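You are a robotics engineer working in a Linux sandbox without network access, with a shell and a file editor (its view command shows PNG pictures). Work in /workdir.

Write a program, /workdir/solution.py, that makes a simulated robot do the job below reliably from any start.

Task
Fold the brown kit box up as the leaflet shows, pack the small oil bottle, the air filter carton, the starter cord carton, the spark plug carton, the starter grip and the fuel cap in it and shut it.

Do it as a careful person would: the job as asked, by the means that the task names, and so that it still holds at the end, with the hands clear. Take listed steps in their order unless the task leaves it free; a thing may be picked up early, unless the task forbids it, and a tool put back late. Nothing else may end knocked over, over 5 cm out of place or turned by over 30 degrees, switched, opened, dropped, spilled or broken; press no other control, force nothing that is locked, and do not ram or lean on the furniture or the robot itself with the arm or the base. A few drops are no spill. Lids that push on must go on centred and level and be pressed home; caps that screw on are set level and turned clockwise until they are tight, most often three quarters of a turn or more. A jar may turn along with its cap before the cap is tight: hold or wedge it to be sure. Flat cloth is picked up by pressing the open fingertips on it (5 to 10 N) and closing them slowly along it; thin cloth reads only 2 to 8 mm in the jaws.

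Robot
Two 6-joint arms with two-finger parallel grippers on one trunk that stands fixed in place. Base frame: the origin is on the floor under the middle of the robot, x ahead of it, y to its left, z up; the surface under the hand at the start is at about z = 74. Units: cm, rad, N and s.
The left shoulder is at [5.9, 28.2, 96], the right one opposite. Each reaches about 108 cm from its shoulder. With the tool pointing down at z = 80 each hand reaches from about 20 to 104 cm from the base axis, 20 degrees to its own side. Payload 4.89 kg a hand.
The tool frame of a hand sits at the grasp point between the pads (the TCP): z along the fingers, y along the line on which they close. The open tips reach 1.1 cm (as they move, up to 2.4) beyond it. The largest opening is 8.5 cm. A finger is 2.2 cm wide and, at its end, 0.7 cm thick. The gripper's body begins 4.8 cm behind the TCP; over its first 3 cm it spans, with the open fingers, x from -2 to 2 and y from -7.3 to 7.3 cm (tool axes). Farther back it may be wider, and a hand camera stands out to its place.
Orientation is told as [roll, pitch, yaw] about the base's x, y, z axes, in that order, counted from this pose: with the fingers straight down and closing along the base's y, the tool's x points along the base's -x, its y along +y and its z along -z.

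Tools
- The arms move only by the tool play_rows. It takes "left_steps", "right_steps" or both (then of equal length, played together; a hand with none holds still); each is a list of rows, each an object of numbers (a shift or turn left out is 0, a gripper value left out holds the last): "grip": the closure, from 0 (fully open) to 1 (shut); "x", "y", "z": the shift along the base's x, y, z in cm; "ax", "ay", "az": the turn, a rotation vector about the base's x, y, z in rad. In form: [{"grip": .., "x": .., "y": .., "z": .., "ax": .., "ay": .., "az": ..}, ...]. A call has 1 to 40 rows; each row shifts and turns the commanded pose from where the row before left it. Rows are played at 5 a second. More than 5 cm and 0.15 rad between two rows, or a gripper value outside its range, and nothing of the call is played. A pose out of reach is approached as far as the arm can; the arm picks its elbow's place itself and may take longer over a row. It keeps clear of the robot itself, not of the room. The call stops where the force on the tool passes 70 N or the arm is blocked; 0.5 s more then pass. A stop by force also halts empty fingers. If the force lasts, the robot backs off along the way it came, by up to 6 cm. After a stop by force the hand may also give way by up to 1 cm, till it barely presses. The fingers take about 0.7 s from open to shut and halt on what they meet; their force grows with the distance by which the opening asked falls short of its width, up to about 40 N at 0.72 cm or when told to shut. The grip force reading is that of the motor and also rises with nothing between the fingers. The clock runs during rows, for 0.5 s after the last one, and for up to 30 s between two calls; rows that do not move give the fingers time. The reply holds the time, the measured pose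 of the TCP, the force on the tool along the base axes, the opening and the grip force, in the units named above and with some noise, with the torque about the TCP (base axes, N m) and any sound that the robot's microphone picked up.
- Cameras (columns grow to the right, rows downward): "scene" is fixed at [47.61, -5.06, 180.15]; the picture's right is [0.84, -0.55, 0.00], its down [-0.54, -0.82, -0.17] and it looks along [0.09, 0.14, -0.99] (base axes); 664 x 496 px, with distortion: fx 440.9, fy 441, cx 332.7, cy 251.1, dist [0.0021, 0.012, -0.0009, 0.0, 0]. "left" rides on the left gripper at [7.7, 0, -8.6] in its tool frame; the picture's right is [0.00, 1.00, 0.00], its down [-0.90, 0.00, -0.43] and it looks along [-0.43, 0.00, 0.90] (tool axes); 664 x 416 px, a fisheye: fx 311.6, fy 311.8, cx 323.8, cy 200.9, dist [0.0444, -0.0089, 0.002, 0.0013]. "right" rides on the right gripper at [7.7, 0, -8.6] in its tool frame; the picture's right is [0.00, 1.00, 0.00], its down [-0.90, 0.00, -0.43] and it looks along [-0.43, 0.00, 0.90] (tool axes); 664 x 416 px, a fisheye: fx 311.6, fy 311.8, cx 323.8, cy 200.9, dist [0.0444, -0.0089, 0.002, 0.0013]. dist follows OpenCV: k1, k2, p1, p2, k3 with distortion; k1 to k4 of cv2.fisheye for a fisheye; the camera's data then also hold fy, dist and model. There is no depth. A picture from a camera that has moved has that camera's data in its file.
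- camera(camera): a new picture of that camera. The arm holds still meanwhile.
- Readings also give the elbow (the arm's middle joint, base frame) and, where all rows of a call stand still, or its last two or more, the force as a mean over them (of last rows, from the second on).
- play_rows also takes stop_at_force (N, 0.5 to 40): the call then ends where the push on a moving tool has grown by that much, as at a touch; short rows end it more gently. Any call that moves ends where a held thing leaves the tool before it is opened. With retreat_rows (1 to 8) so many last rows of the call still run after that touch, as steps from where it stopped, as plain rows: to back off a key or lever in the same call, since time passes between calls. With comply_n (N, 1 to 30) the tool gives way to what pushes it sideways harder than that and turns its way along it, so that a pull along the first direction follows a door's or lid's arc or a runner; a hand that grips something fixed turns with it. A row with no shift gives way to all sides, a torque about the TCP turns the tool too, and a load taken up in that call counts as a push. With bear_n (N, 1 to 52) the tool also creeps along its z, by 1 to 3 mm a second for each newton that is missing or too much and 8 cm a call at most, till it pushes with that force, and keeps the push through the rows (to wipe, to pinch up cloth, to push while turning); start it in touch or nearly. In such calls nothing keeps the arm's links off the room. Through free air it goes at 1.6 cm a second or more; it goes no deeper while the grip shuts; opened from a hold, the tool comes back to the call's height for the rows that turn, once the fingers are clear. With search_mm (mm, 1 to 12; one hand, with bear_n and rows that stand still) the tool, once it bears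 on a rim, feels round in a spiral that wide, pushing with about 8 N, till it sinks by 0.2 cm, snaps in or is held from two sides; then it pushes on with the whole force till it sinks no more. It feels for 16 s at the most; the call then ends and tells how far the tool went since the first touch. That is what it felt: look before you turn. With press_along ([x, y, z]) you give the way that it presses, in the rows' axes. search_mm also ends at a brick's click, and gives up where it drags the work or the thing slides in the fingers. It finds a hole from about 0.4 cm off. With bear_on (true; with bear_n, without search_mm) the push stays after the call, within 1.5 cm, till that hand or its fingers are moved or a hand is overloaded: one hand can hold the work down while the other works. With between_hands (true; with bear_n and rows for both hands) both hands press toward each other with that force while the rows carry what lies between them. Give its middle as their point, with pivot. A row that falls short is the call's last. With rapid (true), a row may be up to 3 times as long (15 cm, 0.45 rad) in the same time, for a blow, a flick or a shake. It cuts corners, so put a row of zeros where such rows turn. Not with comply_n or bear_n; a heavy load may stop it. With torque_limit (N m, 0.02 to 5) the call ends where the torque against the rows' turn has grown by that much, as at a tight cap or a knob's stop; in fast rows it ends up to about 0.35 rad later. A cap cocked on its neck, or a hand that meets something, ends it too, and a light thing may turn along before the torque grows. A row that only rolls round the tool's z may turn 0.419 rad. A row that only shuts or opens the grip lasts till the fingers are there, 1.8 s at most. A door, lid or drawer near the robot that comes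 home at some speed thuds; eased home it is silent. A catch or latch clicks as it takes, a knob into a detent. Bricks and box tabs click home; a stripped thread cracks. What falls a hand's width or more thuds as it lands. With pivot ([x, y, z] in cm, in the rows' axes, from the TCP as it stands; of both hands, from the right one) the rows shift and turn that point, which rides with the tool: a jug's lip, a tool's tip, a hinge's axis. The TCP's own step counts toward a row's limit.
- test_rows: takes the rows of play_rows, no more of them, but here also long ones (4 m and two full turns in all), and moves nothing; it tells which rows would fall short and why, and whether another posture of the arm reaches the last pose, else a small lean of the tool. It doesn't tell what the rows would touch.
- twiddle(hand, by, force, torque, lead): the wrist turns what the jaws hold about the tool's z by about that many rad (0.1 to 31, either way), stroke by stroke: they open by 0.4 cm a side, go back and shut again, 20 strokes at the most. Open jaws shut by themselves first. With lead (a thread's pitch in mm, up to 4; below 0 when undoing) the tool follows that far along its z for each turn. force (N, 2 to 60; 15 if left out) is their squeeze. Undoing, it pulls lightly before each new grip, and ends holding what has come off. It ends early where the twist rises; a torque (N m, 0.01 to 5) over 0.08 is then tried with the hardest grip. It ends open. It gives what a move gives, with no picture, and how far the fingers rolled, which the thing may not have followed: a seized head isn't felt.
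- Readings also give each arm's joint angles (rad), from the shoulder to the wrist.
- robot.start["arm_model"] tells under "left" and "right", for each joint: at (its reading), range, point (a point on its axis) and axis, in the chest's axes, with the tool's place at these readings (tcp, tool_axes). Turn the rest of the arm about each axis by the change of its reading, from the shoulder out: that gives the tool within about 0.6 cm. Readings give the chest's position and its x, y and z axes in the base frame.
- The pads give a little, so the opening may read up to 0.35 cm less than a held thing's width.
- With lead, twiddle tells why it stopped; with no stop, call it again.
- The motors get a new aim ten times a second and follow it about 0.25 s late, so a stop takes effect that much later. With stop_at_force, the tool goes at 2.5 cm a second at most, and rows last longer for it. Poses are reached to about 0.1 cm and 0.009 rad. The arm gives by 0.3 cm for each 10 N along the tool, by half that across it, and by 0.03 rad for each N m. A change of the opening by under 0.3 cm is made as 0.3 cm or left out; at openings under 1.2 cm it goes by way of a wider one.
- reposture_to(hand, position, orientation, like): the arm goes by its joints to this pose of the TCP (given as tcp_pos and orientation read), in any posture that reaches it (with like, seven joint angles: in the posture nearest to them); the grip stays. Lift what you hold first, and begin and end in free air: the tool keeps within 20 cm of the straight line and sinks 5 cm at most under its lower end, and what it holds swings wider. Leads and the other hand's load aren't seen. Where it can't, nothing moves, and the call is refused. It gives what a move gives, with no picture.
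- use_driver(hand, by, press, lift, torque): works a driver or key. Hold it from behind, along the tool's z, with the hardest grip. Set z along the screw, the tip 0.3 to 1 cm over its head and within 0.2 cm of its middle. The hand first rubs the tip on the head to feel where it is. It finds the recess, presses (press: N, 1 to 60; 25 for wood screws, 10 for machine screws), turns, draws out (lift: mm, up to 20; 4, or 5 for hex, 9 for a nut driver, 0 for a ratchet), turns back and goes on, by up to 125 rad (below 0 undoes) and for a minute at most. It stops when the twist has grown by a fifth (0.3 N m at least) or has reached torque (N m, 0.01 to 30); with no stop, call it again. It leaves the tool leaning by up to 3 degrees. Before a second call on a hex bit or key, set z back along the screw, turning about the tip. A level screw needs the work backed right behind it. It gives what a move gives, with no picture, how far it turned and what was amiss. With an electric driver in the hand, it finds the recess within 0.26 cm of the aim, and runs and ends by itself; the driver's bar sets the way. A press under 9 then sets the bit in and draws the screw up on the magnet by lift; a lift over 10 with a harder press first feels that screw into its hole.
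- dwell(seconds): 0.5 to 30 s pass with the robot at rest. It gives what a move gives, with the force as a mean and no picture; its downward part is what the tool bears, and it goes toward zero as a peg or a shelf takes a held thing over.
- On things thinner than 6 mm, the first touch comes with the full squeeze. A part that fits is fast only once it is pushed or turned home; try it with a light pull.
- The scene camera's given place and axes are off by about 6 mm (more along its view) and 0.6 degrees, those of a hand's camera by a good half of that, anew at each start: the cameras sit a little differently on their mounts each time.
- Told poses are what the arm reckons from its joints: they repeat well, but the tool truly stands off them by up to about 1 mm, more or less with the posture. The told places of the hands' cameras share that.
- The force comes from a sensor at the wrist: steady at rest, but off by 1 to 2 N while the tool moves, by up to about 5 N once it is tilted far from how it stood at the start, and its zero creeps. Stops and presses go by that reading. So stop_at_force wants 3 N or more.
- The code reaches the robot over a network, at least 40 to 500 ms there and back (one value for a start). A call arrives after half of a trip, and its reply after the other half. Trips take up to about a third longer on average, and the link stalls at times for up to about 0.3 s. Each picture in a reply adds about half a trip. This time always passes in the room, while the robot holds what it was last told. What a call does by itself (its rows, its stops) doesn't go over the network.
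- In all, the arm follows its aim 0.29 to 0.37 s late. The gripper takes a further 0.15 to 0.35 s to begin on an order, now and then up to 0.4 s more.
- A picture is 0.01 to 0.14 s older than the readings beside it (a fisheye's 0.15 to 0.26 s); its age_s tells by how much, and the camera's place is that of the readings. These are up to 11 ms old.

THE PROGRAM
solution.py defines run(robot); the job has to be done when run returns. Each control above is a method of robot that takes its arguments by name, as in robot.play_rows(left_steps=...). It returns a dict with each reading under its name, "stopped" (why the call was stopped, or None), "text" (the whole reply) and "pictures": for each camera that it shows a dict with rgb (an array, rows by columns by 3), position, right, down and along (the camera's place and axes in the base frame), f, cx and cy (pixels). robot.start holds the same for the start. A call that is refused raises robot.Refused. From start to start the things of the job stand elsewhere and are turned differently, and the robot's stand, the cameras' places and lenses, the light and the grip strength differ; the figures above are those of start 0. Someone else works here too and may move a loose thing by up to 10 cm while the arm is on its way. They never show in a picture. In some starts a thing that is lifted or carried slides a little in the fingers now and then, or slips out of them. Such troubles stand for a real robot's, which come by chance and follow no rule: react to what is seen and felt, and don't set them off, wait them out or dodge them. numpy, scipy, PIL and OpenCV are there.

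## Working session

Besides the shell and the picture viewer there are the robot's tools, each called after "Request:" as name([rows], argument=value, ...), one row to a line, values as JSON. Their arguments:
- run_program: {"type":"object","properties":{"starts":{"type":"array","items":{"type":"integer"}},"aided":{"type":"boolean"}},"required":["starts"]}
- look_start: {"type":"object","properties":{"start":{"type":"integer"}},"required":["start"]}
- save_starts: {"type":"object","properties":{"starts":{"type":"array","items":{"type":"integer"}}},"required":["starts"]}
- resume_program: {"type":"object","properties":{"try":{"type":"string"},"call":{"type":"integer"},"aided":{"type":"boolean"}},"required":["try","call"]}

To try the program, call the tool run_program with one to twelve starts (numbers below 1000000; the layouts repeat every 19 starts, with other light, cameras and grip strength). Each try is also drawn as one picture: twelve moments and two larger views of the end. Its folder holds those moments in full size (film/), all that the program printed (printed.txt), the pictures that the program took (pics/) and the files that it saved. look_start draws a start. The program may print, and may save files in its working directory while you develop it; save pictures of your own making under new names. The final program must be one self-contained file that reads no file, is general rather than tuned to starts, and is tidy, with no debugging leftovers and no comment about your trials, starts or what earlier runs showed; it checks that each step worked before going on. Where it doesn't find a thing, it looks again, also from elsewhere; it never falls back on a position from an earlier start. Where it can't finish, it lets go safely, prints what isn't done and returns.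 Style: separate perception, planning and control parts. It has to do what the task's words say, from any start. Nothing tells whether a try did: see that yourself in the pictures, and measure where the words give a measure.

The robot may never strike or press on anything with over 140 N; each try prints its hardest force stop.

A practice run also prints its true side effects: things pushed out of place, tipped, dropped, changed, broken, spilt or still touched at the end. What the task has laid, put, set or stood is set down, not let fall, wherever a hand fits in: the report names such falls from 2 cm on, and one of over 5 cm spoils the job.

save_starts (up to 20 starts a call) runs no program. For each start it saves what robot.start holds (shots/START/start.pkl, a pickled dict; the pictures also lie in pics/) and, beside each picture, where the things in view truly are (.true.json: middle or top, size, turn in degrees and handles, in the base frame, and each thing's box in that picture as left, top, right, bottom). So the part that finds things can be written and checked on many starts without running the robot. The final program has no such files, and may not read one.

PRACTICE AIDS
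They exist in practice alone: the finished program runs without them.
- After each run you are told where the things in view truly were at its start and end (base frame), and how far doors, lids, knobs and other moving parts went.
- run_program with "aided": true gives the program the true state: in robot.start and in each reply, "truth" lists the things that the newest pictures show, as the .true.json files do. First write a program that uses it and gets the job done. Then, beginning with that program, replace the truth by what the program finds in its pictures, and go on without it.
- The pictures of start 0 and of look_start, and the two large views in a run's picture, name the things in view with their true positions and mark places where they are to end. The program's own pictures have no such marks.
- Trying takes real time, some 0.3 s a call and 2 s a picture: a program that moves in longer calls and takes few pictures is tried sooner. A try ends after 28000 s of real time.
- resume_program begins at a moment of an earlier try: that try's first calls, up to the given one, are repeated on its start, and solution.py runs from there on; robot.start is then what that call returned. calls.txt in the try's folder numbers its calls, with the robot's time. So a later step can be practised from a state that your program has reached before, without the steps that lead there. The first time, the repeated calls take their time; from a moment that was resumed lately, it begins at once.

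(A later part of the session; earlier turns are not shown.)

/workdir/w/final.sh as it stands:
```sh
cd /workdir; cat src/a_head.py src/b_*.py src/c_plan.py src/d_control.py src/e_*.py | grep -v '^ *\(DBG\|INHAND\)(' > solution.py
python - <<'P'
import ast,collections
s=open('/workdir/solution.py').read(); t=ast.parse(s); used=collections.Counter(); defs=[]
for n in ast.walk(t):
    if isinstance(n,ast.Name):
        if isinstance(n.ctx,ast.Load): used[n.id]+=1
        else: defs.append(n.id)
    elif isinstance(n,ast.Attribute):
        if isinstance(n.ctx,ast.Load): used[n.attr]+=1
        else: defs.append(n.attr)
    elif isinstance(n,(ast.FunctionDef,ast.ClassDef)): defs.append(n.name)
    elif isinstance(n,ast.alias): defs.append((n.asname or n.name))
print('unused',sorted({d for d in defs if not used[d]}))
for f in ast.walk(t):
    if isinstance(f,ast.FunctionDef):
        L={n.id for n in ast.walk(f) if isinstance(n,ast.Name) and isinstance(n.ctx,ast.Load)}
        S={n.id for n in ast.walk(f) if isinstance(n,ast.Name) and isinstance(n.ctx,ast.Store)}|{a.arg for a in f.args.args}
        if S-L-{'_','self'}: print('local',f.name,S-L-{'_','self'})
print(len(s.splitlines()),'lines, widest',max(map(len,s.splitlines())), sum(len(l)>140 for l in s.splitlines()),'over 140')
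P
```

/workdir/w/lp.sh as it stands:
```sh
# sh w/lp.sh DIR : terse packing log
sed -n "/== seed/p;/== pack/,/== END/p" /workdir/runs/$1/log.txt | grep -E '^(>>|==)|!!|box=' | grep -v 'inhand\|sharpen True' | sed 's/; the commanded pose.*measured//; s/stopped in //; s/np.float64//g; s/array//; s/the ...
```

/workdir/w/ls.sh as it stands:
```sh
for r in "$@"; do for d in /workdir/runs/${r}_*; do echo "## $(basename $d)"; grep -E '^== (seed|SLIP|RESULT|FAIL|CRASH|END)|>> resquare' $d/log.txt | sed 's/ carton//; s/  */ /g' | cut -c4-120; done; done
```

```bash
cd /workdir && sh w/ls.sh 080
```

```text
## 080_start38
seed 61035
SLIP oil bottle call 171 [-15.86 6.33 1. ] 0 0
RESULT oil bottle ok 136 s [-4.92 2.99 1.3 ] 0
SLIP air filter call 223 [6.18 2.72 1.3 ] 1 0
RESULT air filter ok 95 s [5.82 2.61 1.3 ] 0
SLIP starter cord call 265 [-6.19 -2.33 1.3 ] 90 0
RESULT starter cord ok 134 s [-5.78 -2.99 1.3 ] 0
SLIP spark plug call 325 [ 0.5 -3.71 3.6 ] 87 38
RESULT spark plug ok 183 s [ 1.72 -2.17 1.4 ] 0
SLIP starter grip call 416 [-14.3 5.42 0.9 ] -62 0
RESULT starter grip ok 407 s [ 5.98 -3.13 1.2 ] 0
SLIP fuel cap call 590 [-15.98 7.65 1. ] -61 0
RESULT fuel cap ok 128 s [-1.81 -2.34 1.3 ] 0
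END t 1569 rbe=89 rs=89 rlw=94 iw=88 rfe=90 wt=92 fw=89 bw=88 box=(62.8, 7.4, 74.1, 179.0, 0) lfe=90 ls=89 lid=93 lf=
## 080_start41
seed 1075
SLIP oil bottle call 124 [-4.38 2.83 1.3 ] -1 0
RESULT oil bottle ok 116 s [-4.6 3.01 1.3 ] 0
SLIP air filter call 166 [6.11 2.53 1.3 ] 0 0
RESULT air filter ok 109 s [6.06 2.64 1.3 ] 0
SLIP starter cord call 208 [ -9.34 -12.17 1. ] -78 0
RESULT starter cord ok 124 s [-6.08 -2.93 1.3 ] 0
SLIP spark plug call 260 [ 1.6 -2.06 1.4 ] 87 0
RESULT spark plug ok 97 s [ 1.57 -2.07 1.4 ] 0
SLIP starter grip call 303 [-13.61 6.22 0.9 ] -89 0
RESULT starter grip ok 216 s [ 6.01 -3.08 1.2 ] 0
SLIP fuel cap call 389 [-17.24 8.63 1.1 ] -90 0
RESULT fuel cap ok 134 s [-2. -2.25 1.3 ] 0
END t 1218 rfe=90 wt=92 fw=89 iw=87 rs=90 rlw=95 lid=93 rbe=89 box=(58.8, 0.5, 74.1, 179.0, 0) llw=96 lbe=90 lf=87 bw
## 080_start44
seed 61183
SLIP oil bottle call 157 [ -3.34 -13.14 1. ] 47 0
RESULT oil bottle ok 231 s [-4.89 3.01 1.3 ] 0
SLIP air filter call 233 [-2.57 6.11 2.6 ] -5 51
RESULT air filter ok 219 s [6.06 2.59 1.3 ] 0
SLIP starter cord call 330 [-5.46 -3.39 1.3 ] -85 0
RESULT starter cord ok 88 s [-6.07 -3.14 1.3 ] 0
SLIP spark plug call 372 [-7.36 2.68 3.5 ] -88 0
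RESULT spark plug ok 174 s [ 1.66 -2.23 1.4 ] 0
SLIP starter grip call 454 [ 3.01 -14.66 0.9 ] 50 180
RESULT starter grip ok 109 s [ 6.06 -3.1 1.2 ] 180
SLIP fuel cap call 506 [-10.58 -14.77 1. ] 5 0
RESULT fuel cap ok 105 s [-1.92 -2.33 1.3 ] 0
END t 1333 lf=88 lid=92 iw=88 llw=95 wt=91 rlw=96 fw=90 bw=89 box=(53.0, -8.4, 74.1, -1.0, 0) rfe=90 rs=89 lfe=90 ls=
## 080_start47
seed 61557
SLIP oil bottle call 154 [-17.71 0.21 1. ] 54 180
RESULT oil bottle ok 229 s [-4.42 3.01 1.3 ] 180
SLIP air filter call 243 [5.98 1. 1.3 ] 0 0
RESULT air filter ok 95 s [6.07 2.5 1.3 ] 0
SLIP starter cord call 285 [-5.84 -2.88 1.3 ] 86 0
RESULT starter cord ok 94 s [-6.03 -3.09 1.3 ] 0
SLIP spark plug call 327 [ -5.09 -18.29 1.1 ] -20 0
RESULT spark plug ok 110 s [ 1.56 -2.28 1.4 ] 0
SLIP starter grip call 380 [-19.44 15.12 0.9 ] 78 0
RESULT starter grip ok 116 s [ 6.03 -3.06 1.2 ] 0
SLIP fuel cap call 433 [-5.22 41.35 1. ] 77 0
RESULT fuel cap ok 119 s [-1.86 -2.49 1.3 ] 0
END t 1221 iw=90 wt=89 lf=88 rlw=93 fw=89 rfe=90 lid=92 lfe=90 box=(68.1, 3.7, 74.1, 180.0, 0) rbe=89 rs=89 bw=88 llw
## 080_start50
seed 60893
SLIP oil bottle call 148 [-15.28 10.22 1.8 ] -8 90
RESULT oil bottle ok 134 s [-4.59 3.04 2.1 ] 90
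SLIP air filter call 200 [6.31 2.57 1.3 ] -1 0
RESULT air filter ok 96 s [6.01 2.63 1.3 ] 0
SLIP starter cord call 242 [-7.42 -4.94 3.6 ] 81 55
RESULT starter cord ok 290 s [-5.85 -2.92 1.8 ] 90
SLIP spark plug call 374 [ 2.86 -12.7 1.1 ] 82 0
RESULT spark plug ok 104 s [ 1.75 -2.26 1.4 ] 0
SLIP starter grip call 426 [-1.28 -4.94 1.2 ] 54 180
RESULT starter grip ok 350 s [ 5.97 -3.05 1.2 ] 180
SLIP fuel cap call 578 [-2.12 -0.92 2.3 ] 76 92
RESULT fuel cap ok 590 s [-2.06 -2.33 1.3 ] 0
RESULT air filter ok 272 s [6.5 2.56 1.3 ] 0
END t 2291 lfe=90 iw=89 wt=91 fw=89 ls=89 rlw=94 lf=88 lid=92 box=(52.7, 6.5, 74.1, 180.0, 0) lbe=89 bw=88 rfe=90 rs=
## 080_start53
seed 96975
SLIP oil bottle call 143 [-5.01 3.22 1.3 ] 0 0
RESULT oil bottle ok 150 s [-4.59 2.89 1.3 ] 0
SLIP air filter call 203 [ 5.61 -16.56 1. ] -14 0
RESULT air filter ok 109 s [6.3 2.77 1.3 ] 0
SLIP starter cord call 255 [ -5.97 -10.77 3.4 ] 83 60
RESULT starter cord ok 174 s [-6.01 -2.83 1.3 ] 0
SLIP spark plug call 343 [ 1.15 -16.95 1.1 ] 89 180
RESULT spark plug ok 104 s [ 1.6 -2.27 1.4 ] 180
SLIP starter grip call 420 [-7.66 4.49 3.3 ] 87 180
RESULT starter grip ok 228 s [ 6.01 -2.97 1.2 ] 180
SLIP fuel cap call 505 [-9.19 -4.04 2.3 ] -87 92
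RESULT fuel cap FAILED the fuel cap could not be gripped 467 s [-7.22 -4.17 1.4 ] 164
FAIL pack Trouble('dev end') lfe=90 rlw=95 lid=-2 iw=88 rbe=88 wt=92 bw=32 lf=49 box=(47.5, 0.6, 74.1, 176.0, 0) llw=
END t 1616 lfe=90 rlw=95 lid=-2 iw=88 rbe=88 wt=92 bw=32 lf=49 box=(47.5, 0.6, 74.1, 176.0, 0) llw=95 lbe=89 fw=89 rs
```

```bash
cd /workdir && sed -n 1025,1124p final_v4_candidate.py; sh w/lp.sh 080_start53 150 | tail -60
```

```text
# ----------------------------------------------------------------------------
# Planning: carrying and placing the parts (base frame)
# ----------------------------------------------------------------------------

SLOTS = {  # u, v and the direction of the part's length
    'oil bottle': (-4.6, 3.0, 0), 'air filter carton': (6.05, 2.6, 0), 'starter cord carton': (-5.95, -2.85, 90),
    'spark plug carton': (1.65, -2.15, 90), 'starter grip': (6.05, -3.05, 90), 'fuel cap': (-1.95, -2.3, 0)}
SPARE_SLOTS = [(u, v, direction) for u in np.arange(-8.0, 8.1, 0.5) for v in np.arange(-5.5, 6.1, 0.5) for direction in (0, 90)]
NUDGES = (0 * U, -0.45 * U, 0.45 * U, -0.5 * V, 0.5 * V)


def slot_place(slot, shape, frame):
    u, v, direction = slot
    return Found(shape, *frame.points([u, v, 0.0])[:2], frame.heading + 90 + direction)


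def slot_of(found, frame):
    return (*frame.local(np.r_[found.xy, TABLE_Z])[:2], wrap(found.heading - frame.heading - 90, 180))


def slot_pose(slot, grasp, frame):
    """The tool's pose with the part on the box's floor at a slot."""
    u, v, direction = slot
    camera = direction * (1 if grasp.hand == frame.lid_hand else -1)
    point = np.array([u, v, CARD + GRASP_LEVEL]) - grasp.offset * heading(camera)
    return frame.tool_pose(tips_at(point, hand_down(camera), grasp.shape.width))


def is_inside(found, frame, margin=0.0):
    """Whether a part lies in the tray and leaves room for the lid's wings and flap."""
    u, v, _ = frame.local(np.insert(footprint(found), 2, TABLE_Z, axis=1)).T
    return abs(u).max() < 9.7 - margin and v.min() > -7.0 + margin and v.max() < HALF_DEPTH - margin


def is_at_slot(slot, found, frame):
    place = slot_place(slot, found.shape, frame)
    askew = 0.0 if found.shape.round else wrap(found.heading - place.heading, 180)
    return np.linalg.norm(found.xy - place.xy) < 1.2 and abs(askew) < 15


def slot_is_free(slot, shape, lying, frame):
    """Whether a part can be set down at a slot, with it and the fingers clear of the walls and of the parts that lie there."""
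    place = slot_place(slot, shape, frame)
    if not is_inside(place, frame, 0.7) or any(space_between(place, other) < 0.35 for other in lying):
        return False
    matrix, gap = slot_pose(slot, plan_grasp(place, frame), frame), shape.width + LEAST_PLAY
    return not meets_box(matrix, gap, frame) and not meets_parts(matrix, gap, lying)


def slots_round(stray, slots, packed, waiting, frame):
    """The slots of the waiting parts, changed as far as a stray part in the tray is in their way; None if there is no room."""
    wider = replace(stray.shape, length=stray.shape.length + 0.6, width=stray.shape.width + 0.6)
    slots, moved = dict(slots), [replace(stray, shape=wider)]
    for index, (part, shape) in enumerate(waiting.items()):
        if slot_is_free(slots[part], shape, moved, frame):
            continue
        places = [slot_place(slots[other], lies_as, frame) for other, lies_as in {**packed, **waiting}.items() if other != part]
        nearest = sorted(SPARE_SLOTS, key=lambda slot: np.hypot(slot[0] - slots[part][0], slot[1] - slots[part][1]))
        slots[part] = next((slot for kept in (places, places[:len(packed) + index]) for slot in nearest
                            if slot_is_free(slot, shape, kept + moved, frame)), None)
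        if slots[part] is None:
            return None
        moved.append(slot_place(slots[part], shape, frame))
    return slots


def route(start, end, height, table_edge):
    """Poses from one place to over another at a height over the table, keeping in front of the leaflet."""
    start, end = above(start, max(start[2, 3], TABLE_Z + height)), above(end, TABLE_Z + height)
    if np.linalg.norm(start[:2, 3] - end[:2, 3]) < 8:
        return [start, end]
    leave, arrive = (shifted(matrix, U * min(0.0, table_edge + 28 - matrix[0, 3])) for matrix in (start, end))
    return [start, leave, *wrist_turn(leave, arrive), end]


def route_to_tray(start, end, frame, table_edge):
    """Poses from a part's place to over the tray. They stay over the table and pass the raised lid on its far side."""
    u, v, _ = frame.local(start[:3, 3])
    if v < HALF_DEPTH:
        return route(start, end, 11.0, table_edge)
    lane, height = -17.5, 12.5
    leave = pose(frame.points([lane, v if u < lane else min(v, 35.0), height]), start[:3, :3])
    arrive = pose(frame.points([lane, HALF_DEPTH, height]), end[:3, :3])
    return [above(start, TABLE_Z + height), leave, *wrist_turn(leave, arrive), above(end, TABLE_Z + height)]


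def over_lid(poses, frame):
    """A route in short stages, lifted where it passes the raised lid."""
    stages = poses[:1]
    for start, end in zip(poses, poses[1:]):
        count = int(np.linalg.norm(difference(start, end)[:3]) / 4.0) + 1
        stages += [between(start, end, (k + 1) / count) for k in range(count)]

    def lowest(matrix):
        u, v, _ = frame.local(matrix[:3, 3])
        return TABLE_Z + 21.5 - 1.5 * np.hypot(max(abs(u) - 15.5, 0), max(abs(v - 22.0) - 9.0, 0))

    return [above(matrix, max(matrix[2, 3], lowest(matrix))) for matrix in stages]


>> find fuel cap#0 0.4,-0.4,0/0.87@0.3 (([-8. , -3.9, 2.2]), -57, 126)
>> find fuel cap#1 -0.3,0.2,-32/0.87@2.4 (([-8. , -3.9, 2.2]), -57, 126)
>> find fuel cap#1 -1.2,0.3,-22/0.75@5.4 (([-8. , -3.9, 2.2]), -57, 126)
>> find fuel cap#1 0.3,-0.0,-25/0.86@0.3 (([-8. , -3.9, 2.2]), -57, 126)
>> find fuel cap#1 -0.2,-0.2,-24/0.92@2.4 (([-8. , -3.9, 2.2]), -57, 126)
>> find fuel cap#1 -0.9,-1.1,-33/0.76@5.4 (([-8. , -3.9, 2.2]), -57, 126)
>> find fuel cap#0 0.3,-0.4,0/0.87@0.3 (([-8. , -3.9, 2.2]), -57, 126)
>> find fuel cap#1 -0.3,0.2,-32/0.86@2.4 (([-8. , -3.9, 2.2]), -57, 126)
>> find fuel cap#1 -1.2,0.3,-20/0.76@5.4 (([-8. , -3.9, 2.2]), -57, 126)
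>> grasps 0 []
>> hold 0.9 [-1.6 1.6 17.5]
#594 1361s R(-8.3,-3.5,6.2) F(-1,-1,0) g0.0/25 !! row 10 (right hand): touch; the commanded 
>> find fuel cap#0 0.3,0.4,0/0.91@0.3 (([-7.1 , -4.11, 1.4 ]), -53, 164)
>> find fuel cap#0 -0.3,-0.2,0/0.90@2.4 (([-7.1 , -4.11, 1.4 ]), -53, 164)
>> find fuel cap#1 -1.3,-1.4,-4/0.81@5.4 (([-7.1 , -4.11, 1.4 ]), -53, 164)
>> find fuel cap#0 0.4,-0.0,0/0.91@0.3 (([-7.1 , -4.11, 1.4 ]), -53, 164)
>> find fuel cap#0 -0.2,-0.1,0/0.93@2.4 (([-7.1 , -4.11, 1.4 ]), -53, 164)
>> find fuel cap#1 -0.9,-0.8,-8/0.78@5.4 (([-7.1 , -4.11, 1.4 ]), -53, 164)
>> grasps 2 (Hold(4.1, 0.0, 0.0, 75), 4.8999999999999995)
>> find fuel cap#0 0.4,-0.0,0/0.91@0.3 (([-7.1 , -4.11, 1.4 ]), -53, 164)
>> find fuel cap#0 -0.2,-0.1,0/0.93@2.4 (([-7.1 , -4.11, 1.4 ]), -53, 164)
>> find fuel cap#1 -0.9,-0.8,-7/0.79@5.4 (([-7.1 , -4.11, 1.4 ]), -53, 164)
>> grasps 1 (Hold(4.1, 0.0, 0.0, 165), 4.8999999999999995)
>> find fuel cap#0 0.4,-0.0,0/0.91@0.3 (([-7.1 , -4.11, 1.4 ]), -53, 164)
>> find fuel cap#0 -0.2,-0.1,0/0.93@2.4 (([-7.1 , -4.11, 1.4 ]), -53, 164)
>> find fuel cap#1 -0.9,-0.9,-8/0.80@5.4 (([-7.1 , -4.11, 1.4 ]), -53, 164)
>> grasps 0 []
>> hold 0.9 [-1.9 1.2 16.6]
#639 1464s L(8.6,-13.7,9.4) F(-1,2,-0) g0.0/25 fw=89 box=(47.9, 0.0, 74.1, 178.0, 0)
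>> find fuel cap#0 0.5,0.3,0/0.90@0.3 (([-6.9 , -4.21, 1.4 ]), -55, 164)
>> find fuel cap#1 -0.8,0.4,-28/0.87@2.4 (([-6.9 , -4.21, 1.4 ]), -55, 164)
>> find fuel cap#1 -1.5,-1.4,-7/0.81@5.4 (([-6.9 , -4.21, 1.4 ]), -55, 164)
>> find fuel cap#0 0.5,-0.1,0/0.90@0.3 (([-6.9 , -4.21, 1.4 ]), -55, 164)
>> find fuel cap#0 -0.1,-0.1,0/0.93@2.4 (([-6.9 , -4.21, 1.4 ]), -55, 164)
>> find fuel cap#1 -0.8,-0.8,-5/0.78@5.4 (([-6.9 , -4.21, 1.4 ]), -55, 164)
>> grasps 0 []
>> hold 0.9 [-2.8 1.6 23.6]
#660 1516s L(8.5,-13.6,9.5) F(-1,2,-0) g0.0/27 fw=89 box=(47.7, 0.3, 74.1, 177.0, 0)
>> find fuel cap#0 0.4,0.3,0/0.91@0.3 (([-6.9 , -4.31, 1.4 ]), -56, 164)
>> find fuel cap#1 -0.8,0.4,-28/0.87@2.4 (([-6.9 , -4.31, 1.4 ]), -56, 164)
>> find fuel cap#1 -1.6,-1.4,-3/0.80@5.4 (([-6.9 , -4.31, 1.4 ]), -56, 164)
>> find fuel cap#0 0.5,-0.1,0/0.91@0.3 (([-6.9 , -4.31, 1.4 ]), -56, 164)
>> find fuel cap#0 -0.2,-0.1,0/0.93@2.4 (([-6.9 , -4.31, 1.4 ]), -56, 164)
>> find fuel cap#1 -0.8,-0.9,-5/0.77@5.4 (([-6.9 , -4.31, 1.4 ]), -56, 164)
>> grasps 0 []
>> hold 0.9 [-2.9 0.8 26.6]
#678 1561s R(-6.9,-4.3,6.2) F(-1,-1,1) g0.0/25 box=(47.7, 0.2, 74.1, 177.0, 0)
#680 1566s R(-3.7,-2.4,10.6) F(-1,-0,0) g0.0/25 box=(47.8, 0.2, 74.1, 177.0, 0)
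#681 1567s L(8.5,-13.6,9.5) F(-2,2,-0) g0.0/27 wt=92 fw=89 box=(47.5, 0.6, 74.1, 176.0, 0)
>> find fuel cap#0 0.4,0.3,0/0.91@0.3 (([-6.8 , -4.51, 1.4 ]), -58, 164)
>> find fuel cap#0 -0.4,-0.2,0/0.88@2.4 (([-6.8 , -4.51, 1.4 ]), -58, 164)
>> find fuel cap#1 -1.6,-1.4,-2/0.80@5.4 (([-6.8 , -4.51, 1.4 ]), -58, 164)
>> find fuel cap#0 0.5,-0.1,0/0.90@0.3 (([-6.8 , -4.51, 1.4 ]), -58, 164)
>> find fuel cap#0 -0.2,-0.1,0/0.93@2.4 (([-6.8 , -4.51, 1.4 ]), -58, 164)
>> find fuel cap#1 -0.9,-0.9,-7/0.78@5.4 (([-6.8 , -4.51, 1.4 ]), -58, 164)
>> grasps 2 (Hold(4.1, 0.0, 0.0, 90), 4.8999999999999995)
#695 1600s L(-6.6,-4.3,6.7) F(0,-0,2) g4.9/0 !! row 9 (left hand): touch; the commanded p 
== RESULT fuel cap FAILED the fuel cap could not be gripped 467 s [-7.22 -4.17 1.4 ] 164
== FAIL pack Trouble('dev end') lfe=90 rlw=95 lid=-2 iw=88 rbe=88 wt=92 bw=32 lf=49 box=(47.5, 0.6, 74.1, 176.0, 0) llw=95 lbe=89 fw=89 rs=89 rfe=90 l
== END t 1616 lfe=90 rlw=95 lid=-2 iw=88 rbe=88 wt=92 bw=32 lf=49 box=(47.5, 0.6, 74.1, 176.0, 0) llw=95 lbe=89 fw=89 rs=89 rfe=90 ls=89
```

```bash
cd /workdir && sh w/final.sh && cmp solution.py final_v4_candidate.py && cp solution.py final_v4.py && grep -n -i "truth\|debug\|DBG\|open(\|pickle" solution.py | head
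```

```text
unused ['_', '__init__', 'run']
2141 lines, widest 140 0 over 140
377:def lies_open(view, frame, low, high, su=1):
382:def side_is_open(view, frame, su):
383:    return lies_open(view, frame, (13.5, 0.0), (15.3, 7.0), su)
386:def wing_is_open(view, frame, su):
387:    return lies_open(view, frame, (12.3, 20.0), (14.1, 25.5), su)
390:def flap_is_open(view, frame):
391:    return lies_open(view, frame, (-7.0, 31.7), (7.0, 32.5))
395:    return lies_open(view, frame, (-7.0, 26.5), (7.0, 28.0))
403:def ear_is_open(view, frame, su, sv):
1978:            sides = [su for su in sides if is_open(view, su)]
```

Request:
run_program(starts=[136,137,138,139,140,141,142,143,144,145,146,147])

```text
start 136: the program ran to its end; ended at 577 s after 218 calls; force stops 0; side effects: none; picture: runs/081_start136/film.png
truly, at the start (base frame, cm): brown kit box middle [63.8, 0.4, 74.1], turned 175.0 degrees; small oil bottle middle [67.3, -43.8, 75.0], turned -121.0 degrees; brown kit box inside top [63.8, 0.2, 74.3], turned 175.0 degrees; air filter carton middle [61.5, 29.9, 75.0], turned -140.0 degrees; starter cord carton middle [76.8, 22.8, 75.0], turned 122.0 degrees; spark plug carton middle [50.1, 30.6, 75.1], turned 68.0 degrees; starter grip middle [83.0, -34.8, 74.9], turned 67.0 degrees; fuel cap middle [51.3, -42.6, 75.0], turned -44.0 degrees; brown kit box inner wall middle [65.2, 16.8, 74.1], turned to -0.0 degrees (shut 90.0, open 0.0); brown kit box wall top middle [65.0, 14.0, 74.1], turned to -0.0 degrees (shut 90.0, open 0.0); brown kit box front wall middle [64.7, 11.1, 74.1], turned to -0.0 degrees (shut 90.0, open 0.0); brown kit box right front ear middle [51.6, 12.3, 74.1], turned to -0.0 degrees (shut 90.0, open 0.0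); brown kit box left front ear middle [77.9, 9.9, 74.1], turned to -0.0 degrees (shut 90.0, open 0.0); brown kit box lid flap middle [61.1, -30.2, 74.1], turned to 0.0 degrees (shut 90.0, open 0.0); brown kit box right side middle [50.6, 1.6, 74.1], turned to 0.0 degrees (shut 90.0, open 0.0); brown kit box left side middle [76.9, -0.8, 74.1], turned to 0.0 degrees (shut 90.0, open 0.0)
truly, at the end (base frame, cm): brown kit box wall top middle [58.7, 8.3, 79.3], turned to 90.2 degrees (shut 90.0, open 0.0); brown kit box lid middle [58.5, -0.1, 79.1], turned to 90.9 degrees (shut 90.0, open 0.0); brown kit box lid flap middle [58.7, 7.6, 76.9], turned to 89.3 degrees (shut 90.0, open 0.0); brown kit box front wall middle [58.7, 8.6, 76.7], turned to 89.4 degrees (shut 90.0, open 0.0); brown kit box inner wall middle [58.7, 7.9, 76.7], turned to 89.0 degrees (shut 90.0, open 0.0); brown kit box back wall middle [58.3, -7.7, 76.7], turned to 90.0 degrees (shut 90.0, open 0.0); brown kit box right lid wing middle [48.4, 0.4, 77.2], turned to 93.6 degrees (shut 90.0, open 0.0); brown kit box left side middle [69.2, 0.2, 76.7], turned to 89.3 degrees (shut 90.0, open 0.0); brown kit box right side middle [47.8, 0.7, 76.7], turned to 89.3 degrees (shut 90.0, open 0.0); box leaflet middle [96.6, 6.5, 87.3], turned -106.0 degrees
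truly, parts that move: brown kit box inner wall turns from 90 (shut) to 0 (open) degrees: -0 at the start, -0 to 109.9 on the way, 89 at the end; brown kit box wall top turns from 90 (shut) to 0 (open) degrees: -0 at the start, -0 to 97.5 on the way, 90.2 at the end; brown kit box front wall turns from 90 (shut) to 0 (open) degrees: -0 at the start, -0 to 90.4 on the way, 89.4 at the end; brown kit box right front ear turns from 90 (shut) to 0 (open) degrees: -0 at the start, -51.1 to 159.1 on the way, 89.6 at the end; brown kit box left front ear turns from 90 (shut) to 0 (open) degrees: -0 at the start, -60.5 to 160.2 on the way, 89.6 at the end; brown kit box lid flap turns from 90 (shut) to 0 (open) degrees: 0 at the start, 0 to 119.3 on the way, 89.3 at the end; brown kit box right side turns from 90 (shut) to 0 (open) degrees: 0 at the start, 0 to 152.7 on the way, 89.3 at the end; brown kit box left side turns from 90 (shut) to 0 (open) degrees: 0 at the start, 0 to 155.6 on the way, 89.3 at the end
The box is folded, packed and shut.

start 137: the program ran to its end; ended at 686 s after 242 calls; force stops 0; side effects: none; picture: runs/081_start137/film.png
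truly, at the start (base frame, cm): brown kit box middle [64.4, 8.4, 74.1], turned -179.0 degrees; small oil bottle middle [76.1, -42.4, 75.0], turned 160.0 degrees; brown kit box inside top [64.4, 8.2, 74.3], turned -179.0 degrees; air filter carton middle [81.6, 31.7, 75.0], turned 82.0 degrees; starter cord carton middle [56.7, 35.0, 75.0], turned 38.0 degrees; spark plug carton middle [48.7, 31.8, 75.1], turned 99.0 degrees; starter grip middle [81.1, -28.2, 74.9], turned -42.0 degrees; fuel cap middle [56.1, -30.8, 75.0], turned -113.0 degrees; brown kit box inner wall middle [64.2, 24.9, 74.1], turned to -0.0 degrees (shut 90.0, open 0.0); brown kit box wall top middle [64.2, 22.0, 74.1], turned to -0.0 degrees (shut 90.0, open 0.0); brown kit box front wall middle [64.3, 19.1, 74.1], turned to -0.0 degrees (shut 90.0, open 0.0); brown kit box lid flap middle [64.7, -22.3, 74.1], turned to 0.0 degrees (shut 90.0, open 0.0); brown kit box right front ear middle [51.1, 19.0, 74.1], turned to -0.0 degrees (shut 90.0, open 0.0); brown kit box left front ear middle [77.5, 19.3, 74.1], turned to -0.0 degrees (shut 90.0, open 0.0); brown kit box left lid wing middle [76.7, -12.7, 74.1], turned to 0.0 degrees (shut 90.0, open 0.0); brown kit box lid middle [64.6, -12.5, 74.1], turned to 0.0 degrees (shut 90.0, open 0.0)
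truly, at the end (base frame, cm): brown kit box middle [53.4, 8.1, 74.1], turned -180.0 degrees; brown kit box wall top middle [53.4, 16.0, 79.3], turned to 89.9 degrees (shut 90.0, open 0.0); brown kit box lid middle [53.5, 7.4, 79.3], turned to 92.0 degrees (shut 90.0, open 0.0); brown kit box lid flap middle [53.4, 15.1, 77.3], turned to 87.6 degrees (shut 90.0, open 0.0); brown kit box front wall middle [53.4, 16.3, 76.7], turned to 89.4 degrees (shut 90.0, open 0.0); brown kit box inner wall middle [53.4, 15.6, 76.7], turned to 89.3 degrees (shut 90.0, open 0.0); brown kit box back wall middle [53.5, -0.2, 76.7], turned to 87.5 degrees (shut 90.0, open 0.0); brown kit box right lid wing middle [43.4, 7.7, 77.3], turned to 94.1 degrees (shut 90.0, open 0.0); brown kit box left side middle [64.1, 8.2, 76.7], turned to 89.3 degrees (shut 90.0, open 0.0); brown kit box right side middle [42.8, 8.0, 76.7], turned to 89.6 degrees (shut 90.0, open 0.0)
truly, parts that move: brown kit box inner wall turns from 90 (shut) to 0 (open) degrees: -0 at the start, -0 to 109.7 on the way, 89.3 at the end; brown kit box wall top turns from 90 (shut) to 0 (open) degrees: -0 at the start, -0 to 97.5 on the way, 89.9 at the end; brown kit box front wall turns from 90 (shut) to 0 (open) degrees: -0 at the start, -0.1 to 90.5 on the way, 89.4 at the end; brown kit box lid flap turns from 90 (shut) to 0 (open) degrees: 0 at the start, 0 to 121.6 on the way, 87.6 at the end; brown kit box right front ear turns from 90 (shut) to 0 (open) degrees: -0 at the start, -55.7 to 157.3 on the way, 89.6 at the end; brown kit box left front ear turns from 90 (shut) to 0 (open) degrees: -0 at the start, -52.7 to 157.4 on the way, 89.6 at the end; brown kit box left lid wing turns from 90 (shut) to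 0 (open) degrees: 0 at the start, 0 to 166.2 on the way, 96.2 at the end; brown kit box lid turns from 90 (shut) to 0 (open) degrees: 0 at the start, -0.3 to 92 on the way, 92 at the end
The box is folded, packed and shut.

start 138: the program ran to its end; ended at 672 s after 260 calls; force stops 0; side effects: none; picture: runs/081_start138/film.png
truly, at the start (base frame, cm): brown kit box middle [54.6, 2.2, 74.1], turned 167.0 degrees; small oil bottle middle [42.4, -40.8, 75.0], turned -146.0 degrees; brown kit box inside top [54.6, 2.0, 74.3], turned 167.0 degrees; air filter carton middle [58.6, 30.6, 75.0], turned -59.0 degrees; starter cord carton middle [73.0, 26.2, 75.0], turned 52.0 degrees; spark plug carton middle [39.4, 35.7, 75.1], turned 80.0 degrees; starter grip middle [62.6, -35.5, 74.9], turned 147.0 degrees; fuel cap middle [71.4, -33.5, 75.0], turned 179.0 degrees; brown kit box inner wall middle [58.4, 18.2, 74.1], turned to -0.0 degrees (shut 90.0, open 0.0); brown kit box wall top middle [57.8, 15.4, 74.1], turned to -0.0 degrees (shut 90.0, open 0.0); brown kit box front wall middle [57.1, 12.6, 74.1], turned to -0.0 degrees (shut 90.0, open 0.0); brown kit box right front ear middle [44.3, 15.7, 74.1], turned to -0.0 degrees (shut 90.0, open 0.0); brown kit box left front ear middle [70.0, 9.6, 74.1], turned to -0.0 degrees (shut 90.0, open 0.0); brown kit box lid flap middle [47.6, -27.7, 74.1], turned to 0.0 degrees (shut 90.0, open 0.0); brown kit box right side middle [41.8, 5.2, 74.1], turned to 0.0 degrees (shut 90.0, open 0.0); brown kit box lid middle [49.8, -18.2, 74.1], turned to 0.0 degrees (shut 90.0, open 0.0)
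truly, at the end (base frame, cm): brown kit box wall top middle [47.8, 10.3, 79.3], turned to 89.7 degrees (shut 90.0, open 0.0); brown kit box lid middle [48.0, 1.8, 79.2], turned to 91.2 degrees (shut 90.0, open 0.0); brown kit box lid flap middle [47.9, 9.5, 77.1], turned to 88.8 degrees (shut 90.0, open 0.0); brown kit box inner wall middle [47.8, 9.9, 76.7], turned to 89.5 degrees (shut 90.0, open 0.0); brown kit box front wall middle [47.8, 10.6, 76.7], turned to 89.4 degrees (shut 90.0, open 0.0); brown kit box back wall middle [48.1, -5.8, 76.7], turned to 89.1 degrees (shut 90.0, open 0.0); brown kit box right lid wing middle [37.9, 2.0, 77.2], turned to 94.3 degrees (shut 90.0, open 0.0); brown kit box left side middle [58.7, 2.6, 76.7], turned to 89.4 degrees (shut 90.0, open 0.0); brown kit box right side middle [37.3, 2.2, 76.7], turned to 89.2 degrees (shut 90.0, open 0.0); box leaflet middle [85.3, -2.9, 87.3], turned -90.0 degrees
truly, parts that move: brown kit box inner wall turns from 90 (shut) to 0 (open) degrees: -0 at the start, -0.7 to 108.9 on the way, 89.5 at the end; brown kit box wall top turns from 90 (shut) to 0 (open) degrees: -0 at the start, -0 to 97.6 on the way, 89.7 at the end; brown kit box front wall turns from 90 (shut) to 0 (open) degrees: -0 at the start, -0.1 to 90.5 on the way, 89.4 at the end; brown kit box right front ear turns from 90 (shut) to 0 (open) degrees: -0 at the start, -51 to 157.4 on the way, 89.6 at the end; brown kit box left front ear turns from 90 (shut) to 0 (open) degrees: -0 at the start, -60.7 to 158.1 on the way, 89.6 at the end; brown kit box lid flap turns from 90 (shut) to 0 (open) degrees: 0 at the start, 0 to 119.9 on the way, 88.8 at the end; brown kit box right side turns from 90 (shut) to 0 (open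) degrees: 0 at the start, 0 to 152.7 on the way, 89.2 at the end; brown kit box lid turns from 90 (shut) to 0 (open) degrees: 0 at the start, -0.4 to 91.2 on the way, 91.2 at the end
The box is folded, packed and shut.

start 139: the program ran to its end; ended at 700 s after 289 calls; force stops 0; side effects: none; picture: runs/081_start139/film.png
truly, at the start (base frame, cm): brown kit box middle [59.8, -9.1, 74.1], turned -8.0 degrees; small oil bottle middle [52.9, -35.0, 75.0], turned -68.0 degrees; brown kit box inside top [59.9, -9.0, 74.3], turned -8.0 degrees; air filter carton middle [45.6, 30.6, 75.0], turned -67.0 degrees; starter cord carton middle [54.8, 41.4, 75.0], turned -17.0 degrees; spark plug carton middle [62.0, 31.6, 75.1], turned 65.0 degrees; starter grip middle [62.6, -43.1, 74.9], turned 172.0 degrees; fuel cap middle [77.9, -29.3, 75.0], turned -168.0 degrees; brown kit box right front ear middle [71.5, -21.6, 74.1], turned to -0.0 degrees (shut 90.0, open 0.0); brown kit box inner wall middle [57.6, -25.4, 74.1], turned to -0.0 degrees (shut 90.0, open 0.0); brown kit box wall top middle [58.0, -22.6, 74.1], turned to -0.0 degrees (shut 90.0, open 0.0); brown kit box front wall middle [58.4, -19.8, 74.1], turned to -0.0 degrees (shut 90.0, open 0.0); brown kit box lid flap middle [64.0, 21.3, 74.1], turned to 0.0 degrees (shut 90.0, open 0.0); brown kit box lid middle [62.6, 11.6, 74.1], turned to 0.0 degrees (shut 90.0, open 0.0); brown kit box right side middle [72.9, -10.9, 74.1], turned to 0.0 degrees (shut 90.0, open 0.0); brown kit box right lid wing middle [74.7, 10.3, 74.1], turned to 0.0 degrees (shut 90.0, open 0.0)
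truly, at the end (base frame, cm): brown kit box wall top middle [52.5, -15.8, 79.2], turned to 90.6 degrees (shut 90.0, open 0.0); brown kit box lid middle [52.9, -7.2, 79.3], turned to 92.1 degrees (shut 90.0, open 0.0); brown kit box lid flap middle [52.5, -15.0, 77.2], turned to 87.5 degrees (shut 90.0, open 0.0); brown kit box front wall middle [52.5, -16.1, 76.7], turned to 89.4 degrees (shut 90.0, open 0.0); brown kit box inner wall middle [52.5, -15.4, 76.7], turned to 88.7 degrees (shut 90.0, open 0.0); brown kit box back wall middle [53.2, 0.3, 76.7], turned to 87.5 degrees (shut 90.0, open 0.0); brown kit box left lid wing middle [42.8, -7.1, 77.3], turned to 94.0 degrees (shut 90.0, open 0.0); brown kit box right side middle [63.5, -8.4, 76.7], turned to 89.3 degrees (shut 90.0, open 0.0); brown kit box left side middle [42.2, -7.4, 76.7], turned to 89.3 degrees (shut 90.0, open 0.0)
truly, parts that move: brown kit box right front ear turns from 90 (shut) to 0 (open) degrees: -0 at the start, -58.8 to 158.4 on the way, 89.6 at the end; brown kit box inner wall turns from 90 (shut) to 0 (open) degrees: -0 at the start, -0 to 109.6 on the way, 88.7 at the end; brown kit box wall top turns from 90 (shut) to 0 (open) degrees: -0 at the start, -0 to 97.4 on the way, 90.6 at the end; brown kit box front wall turns from 90 (shut) to 0 (open) degrees: -0 at the start, -0.1 to 90.5 on the way, 89.4 at the end; brown kit box lid flap turns from 90 (shut) to 0 (open) degrees: 0 at the start, 0 to 121.4 on the way, 87.5 at the end; brown kit box lid turns from 90 (shut) to 0 (open) degrees: 0 at the start, -0.4 to 92.1 on the way, 92.1 at the end; brown kit box right side turns from 90 (shut) to 0 (open) degrees: 0 at the start, 0 to 155 on the way, 89.3 at the end; brown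 kit box right lid wing turns from 90 (shut) to 0 (open) degrees: 0 at the start, 0 to 165.2 on the way, 95.4 at the end
The box is folded, packed and shut.

start 140: the program ran to its end; ended at 712 s after 263 calls; force stops 0; side effects: none; picture: runs/081_start140/film.png
truly, at the start (base frame, cm): brown kit box middle [59.9, 16.8, 74.1], turned 160.0 degrees; small oil bottle middle [47.8, -20.8, 75.0], turned 26.0 degrees; brown kit box inside top [59.8, 16.7, 74.3], turned 160.0 degrees; air filter carton middle [45.1, 41.6, 75.0], turned 171.0 degrees; starter cord carton middle [64.2, 43.1, 75.0], turned 100.0 degrees; spark plug carton middle [63.1, 56.3, 75.1], turned 55.0 degrees; starter grip middle [50.8, -29.6, 74.9], turned 27.0 degrees; fuel cap middle [64.1, -21.2, 75.0], turned 122.0 degrees; brown kit box right front ear middle [51.0, 31.4, 74.1], turned to -0.0 degrees (shut 90.0, open 0.0); brown kit box right side middle [47.4, 21.3, 74.1], turned to 0.0 degrees (shut 90.0, open 0.0); brown kit box wall top middle [64.4, 29.7, 74.1], turned to -0.0 degrees (shut 90.0, open 0.0); brown kit box front wall middle [63.5, 26.9, 74.1], turned to -0.0 degrees (shut 90.0, open 0.0); brown kit box inner wall middle [65.4, 32.3, 74.1], turned to -0.0 degrees (shut 90.0, open 0.0); brown kit box lid flap middle [49.5, -12.0, 74.1], turned to 0.0 degrees (shut 90.0, open 0.0); brown kit box lid middle [52.8, -2.9, 74.1], turned to 0.0 degrees (shut 90.0, open 0.0); brown kit box left lid wing middle [64.1, -7.3, 74.1], turned to 0.0 degrees (shut 90.0, open 0.0)
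truly, at the end (base frame, cm): brown kit box wall top middle [53.8, 17.1, 79.2], turned to 92.1 degrees (shut 90.0, open 0.0); brown kit box lid middle [53.6, 8.6, 79.2], turned to 92.9 degrees (shut 90.0, open 0.0); brown kit box lid flap middle [53.8, 16.3, 77.0], turned to 86.8 degrees (shut 90.0, open 0.0); brown kit box front wall middle [53.8, 17.5, 76.7], turned to 89.4 degrees (shut 90.0, open 0.0); brown kit box inner wall middle [53.8, 16.8, 76.7], turned to 87.1 degrees (shut 90.0, open 0.0); brown kit box back wall middle [53.5, 1.0, 76.7], turned to 87.6 degrees (shut 90.0, open 0.0); brown kit box right lid wing middle [43.6, 9.1, 77.2], turned to 93.8 degrees (shut 90.0, open 0.0); brown kit box left side middle [64.3, 9.1, 76.7], turned to 89.5 degrees (shut 90.0, open 0.0); brown kit box right side middle [43.0, 9.5, 76.7], turned to 89.5 degrees (shut 90.0, open 0.0); box leaflet middle [90.9, 5.9, 87.3], turned -83.0 degrees
truly, parts that move: brown kit box right front ear turns from 90 (shut) to 0 (open) degrees: -0 at the start, -60.1 to 159.2 on the way, 89.6 at the end; brown kit box right side turns from 90 (shut) to 0 (open) degrees: 0 at the start, 0 to 155.3 on the way, 89.5 at the end; brown kit box wall top turns from 90 (shut) to 0 (open) degrees: -0 at the start, -0 to 96.9 on the way, 92.1 at the end; brown kit box front wall turns from 90 (shut) to 0 (open) degrees: -0 at the start, -0.1 to 90.5 on the way, 89.4 at the end; brown kit box inner wall turns from 90 (shut) to 0 (open) degrees: -0 at the start, -0.6 to 108.5 on the way, 87.1 at the end; brown kit box lid flap turns from 90 (shut) to 0 (open) degrees: 0 at the start, 0 to 124.7 on the way, 86.8 at the end; brown kit box lid turns from 90 (shut) to 0 (open) degrees: 0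 at the start, -0.3 to 92.9 on the way, 92.9 at the end; brown kit box left lid wing turns from 90 (shut) to 0 (open) degrees: 0 at the start, 0 to 166.3 on the way, 96.3 at the end
The box is folded, packed and shut.

start 141: the program ran to its end; ended at 643 s after 242 calls; force stops 0; side effects: none; picture: runs/081_start141/film.png
truly, at the start (base frame, cm): brown kit box middle [69.1, 8.6, 74.1], turned 175.0 degrees; small oil bottle middle [78.0, -36.3, 75.0], turned -96.0 degrees; brown kit box inside top [69.1, 8.4, 74.3], turned 175.0 degrees; air filter carton middle [82.7, 39.7, 75.0], turned 70.0 degrees; starter cord carton middle [55.5, 41.2, 75.0], turned 100.0 degrees; spark plug carton middle [59.0, 33.1, 75.1], turned -10.0 degrees; starter grip middle [84.4, -32.3, 74.9], turned -78.0 degrees; fuel cap middle [57.5, -28.2, 75.0], turned 150.0 degrees; brown kit box inner wall middle [70.4, 25.0, 74.1], turned to -0.0 degrees (shut 90.0, open 0.0); brown kit box wall top middle [70.2, 22.1, 74.1], turned to -0.0 degrees (shut 90.0, open 0.0); brown kit box front wall middle [70.0, 19.2, 74.1], turned to -0.0 degrees (shut 90.0, open 0.0); brown kit box left front ear middle [83.1, 18.2, 74.1], turned to -0.0 degrees (shut 90.0, open 0.0); brown kit box right front ear middle [56.8, 20.4, 74.1], turned to -0.0 degrees (shut 90.0, open 0.0); brown kit box lid flap middle [66.5, -22.0, 74.1], turned to 0.0 degrees (shut 90.0, open 0.0); brown kit box lid middle [67.3, -12.3, 74.1], turned to 0.0 degrees (shut 90.0, open 0.0); brown kit box right lid wing middle [55.2, -11.6, 74.1], turned to 0.0 degrees (shut 90.0, open 0.0)
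truly, at the end (base frame, cm): brown kit box wall top middle [58.3, 15.9, 79.2], turned to 92.9 degrees (shut 90.0, open 0.0); brown kit box lid middle [58.3, 7.3, 79.1], turned to 93.5 degrees (shut 90.0, open 0.0); brown kit box lid flap middle [58.3, 15.1, 76.8], turned to 85.5 degrees (shut 90.0, open 0.0); brown kit box front wall middle [58.3, 16.2, 76.7], turned to 89.5 degrees (shut 90.0, open 0.0); brown kit box inner wall middle [58.3, 15.6, 76.7], turned to 86.9 degrees (shut 90.0, open 0.0); brown kit box back wall middle [58.3, -0.2, 76.7], turned to 87.6 degrees (shut 90.0, open 0.0); brown kit box right lid wing middle [48.2, 7.6, 77.1], turned to 93.2 degrees (shut 90.0, open 0.0); brown kit box left side middle [68.9, 8.1, 76.7], turned to 89.6 degrees (shut 90.0, open 0.0); brown kit box right side middle [47.6, 8.0, 76.7], turned to 90.0 degrees (shut 90.0, open 0.0); box leaflet middle [97.8, -0.8, 87.3], turned -103.0 degrees
truly, parts that move: brown kit box inner wall turns from 90 (shut) to 0 (open) degrees: -0 at the start, -0 to 108.9 on the way, 86.9 at the end; brown kit box wall top turns from 90 (shut) to 0 (open) degrees: -0 at the start, -0 to 97.5 on the way, 92.9 at the end; brown kit box front wall turns from 90 (shut) to 0 (open) degrees: -0 at the start, -0.1 to 90.4 on the way, 89.5 at the end; brown kit box left front ear turns from 90 (shut) to 0 (open) degrees: -0 at the start, -56.4 to 157.6 on the way, 89.6 at the end; brown kit box right front ear turns from 90 (shut) to 0 (open) degrees: -0 at the start, -58.7 to 157.9 on the way, 89.6 at the end; brown kit box lid flap turns from 90 (shut) to 0 (open) degrees: 0 at the start, 0 to 119.5 on the way, 85.5 at the end; brown kit box lid turns from 90 (shut) to 0 (open) degrees: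 0 at the start, -0.3 to 93.5 on the way, 93.5 at the end; brown kit box right lid wing turns from 90 (shut) to 0 (open) degrees: 0 at the start, 0 to 162 on the way, 93.2 at the end
The box is folded, packed and shut.

start 142: the program ran to its end; ended at 647 s after 259 calls; force stops 0; side effects: none; picture: runs/081_start142/film.png
truly, at the start (base frame, cm): brown kit box middle [75.9, 3.4, 74.1], turned -169.0 degrees; small oil bottle middle [102.8, -32.1, 75.0], turned -74.0 degrees; brown kit box inside top [75.9, 3.2, 74.3], turned -169.0 degrees; air filter carton middle [67.9, 34.6, 75.0], turned -171.0 degrees; starter cord carton middle [94.5, 47.8, 75.0], turned 85.0 degrees; spark plug carton middle [79.7, 36.7, 75.1], turned 48.0 degrees; starter grip middle [63.6, -37.9, 74.9], turned 40.0 degrees; fuel cap middle [60.2, -19.4, 75.0], turned 80.0 degrees; brown kit box right lid wing middle [67.8, -19.7, 74.1], turned to 0.0 degrees (shut 90.0, open 0.0); brown kit box right back ear middle [64.9, -9.5, 74.1], turned to 0.0 degrees (shut 90.0, open 0.0); brown kit box inner wall middle [72.9, 19.5, 74.1], turned to -0.0 degrees (shut 90.0, open 0.0); brown kit box wall top middle [73.4, 16.8, 74.1], turned to -0.0 degrees (shut 90.0, open 0.0); brown kit box front wall middle [73.9, 13.9, 74.1], turned to -0.0 degrees (shut 90.0, open 0.0); brown kit box right front ear middle [60.9, 11.5, 74.1], turned to -0.0 degrees (shut 90.0, open 0.0); brown kit box right side middle [62.9, 1.0, 74.1], turned to 0.0 degrees (shut 90.0, open 0.0); brown kit box lid middle [79.7, -17.2, 74.1], turned to 0.0 degrees (shut 90.0, open 0.0)
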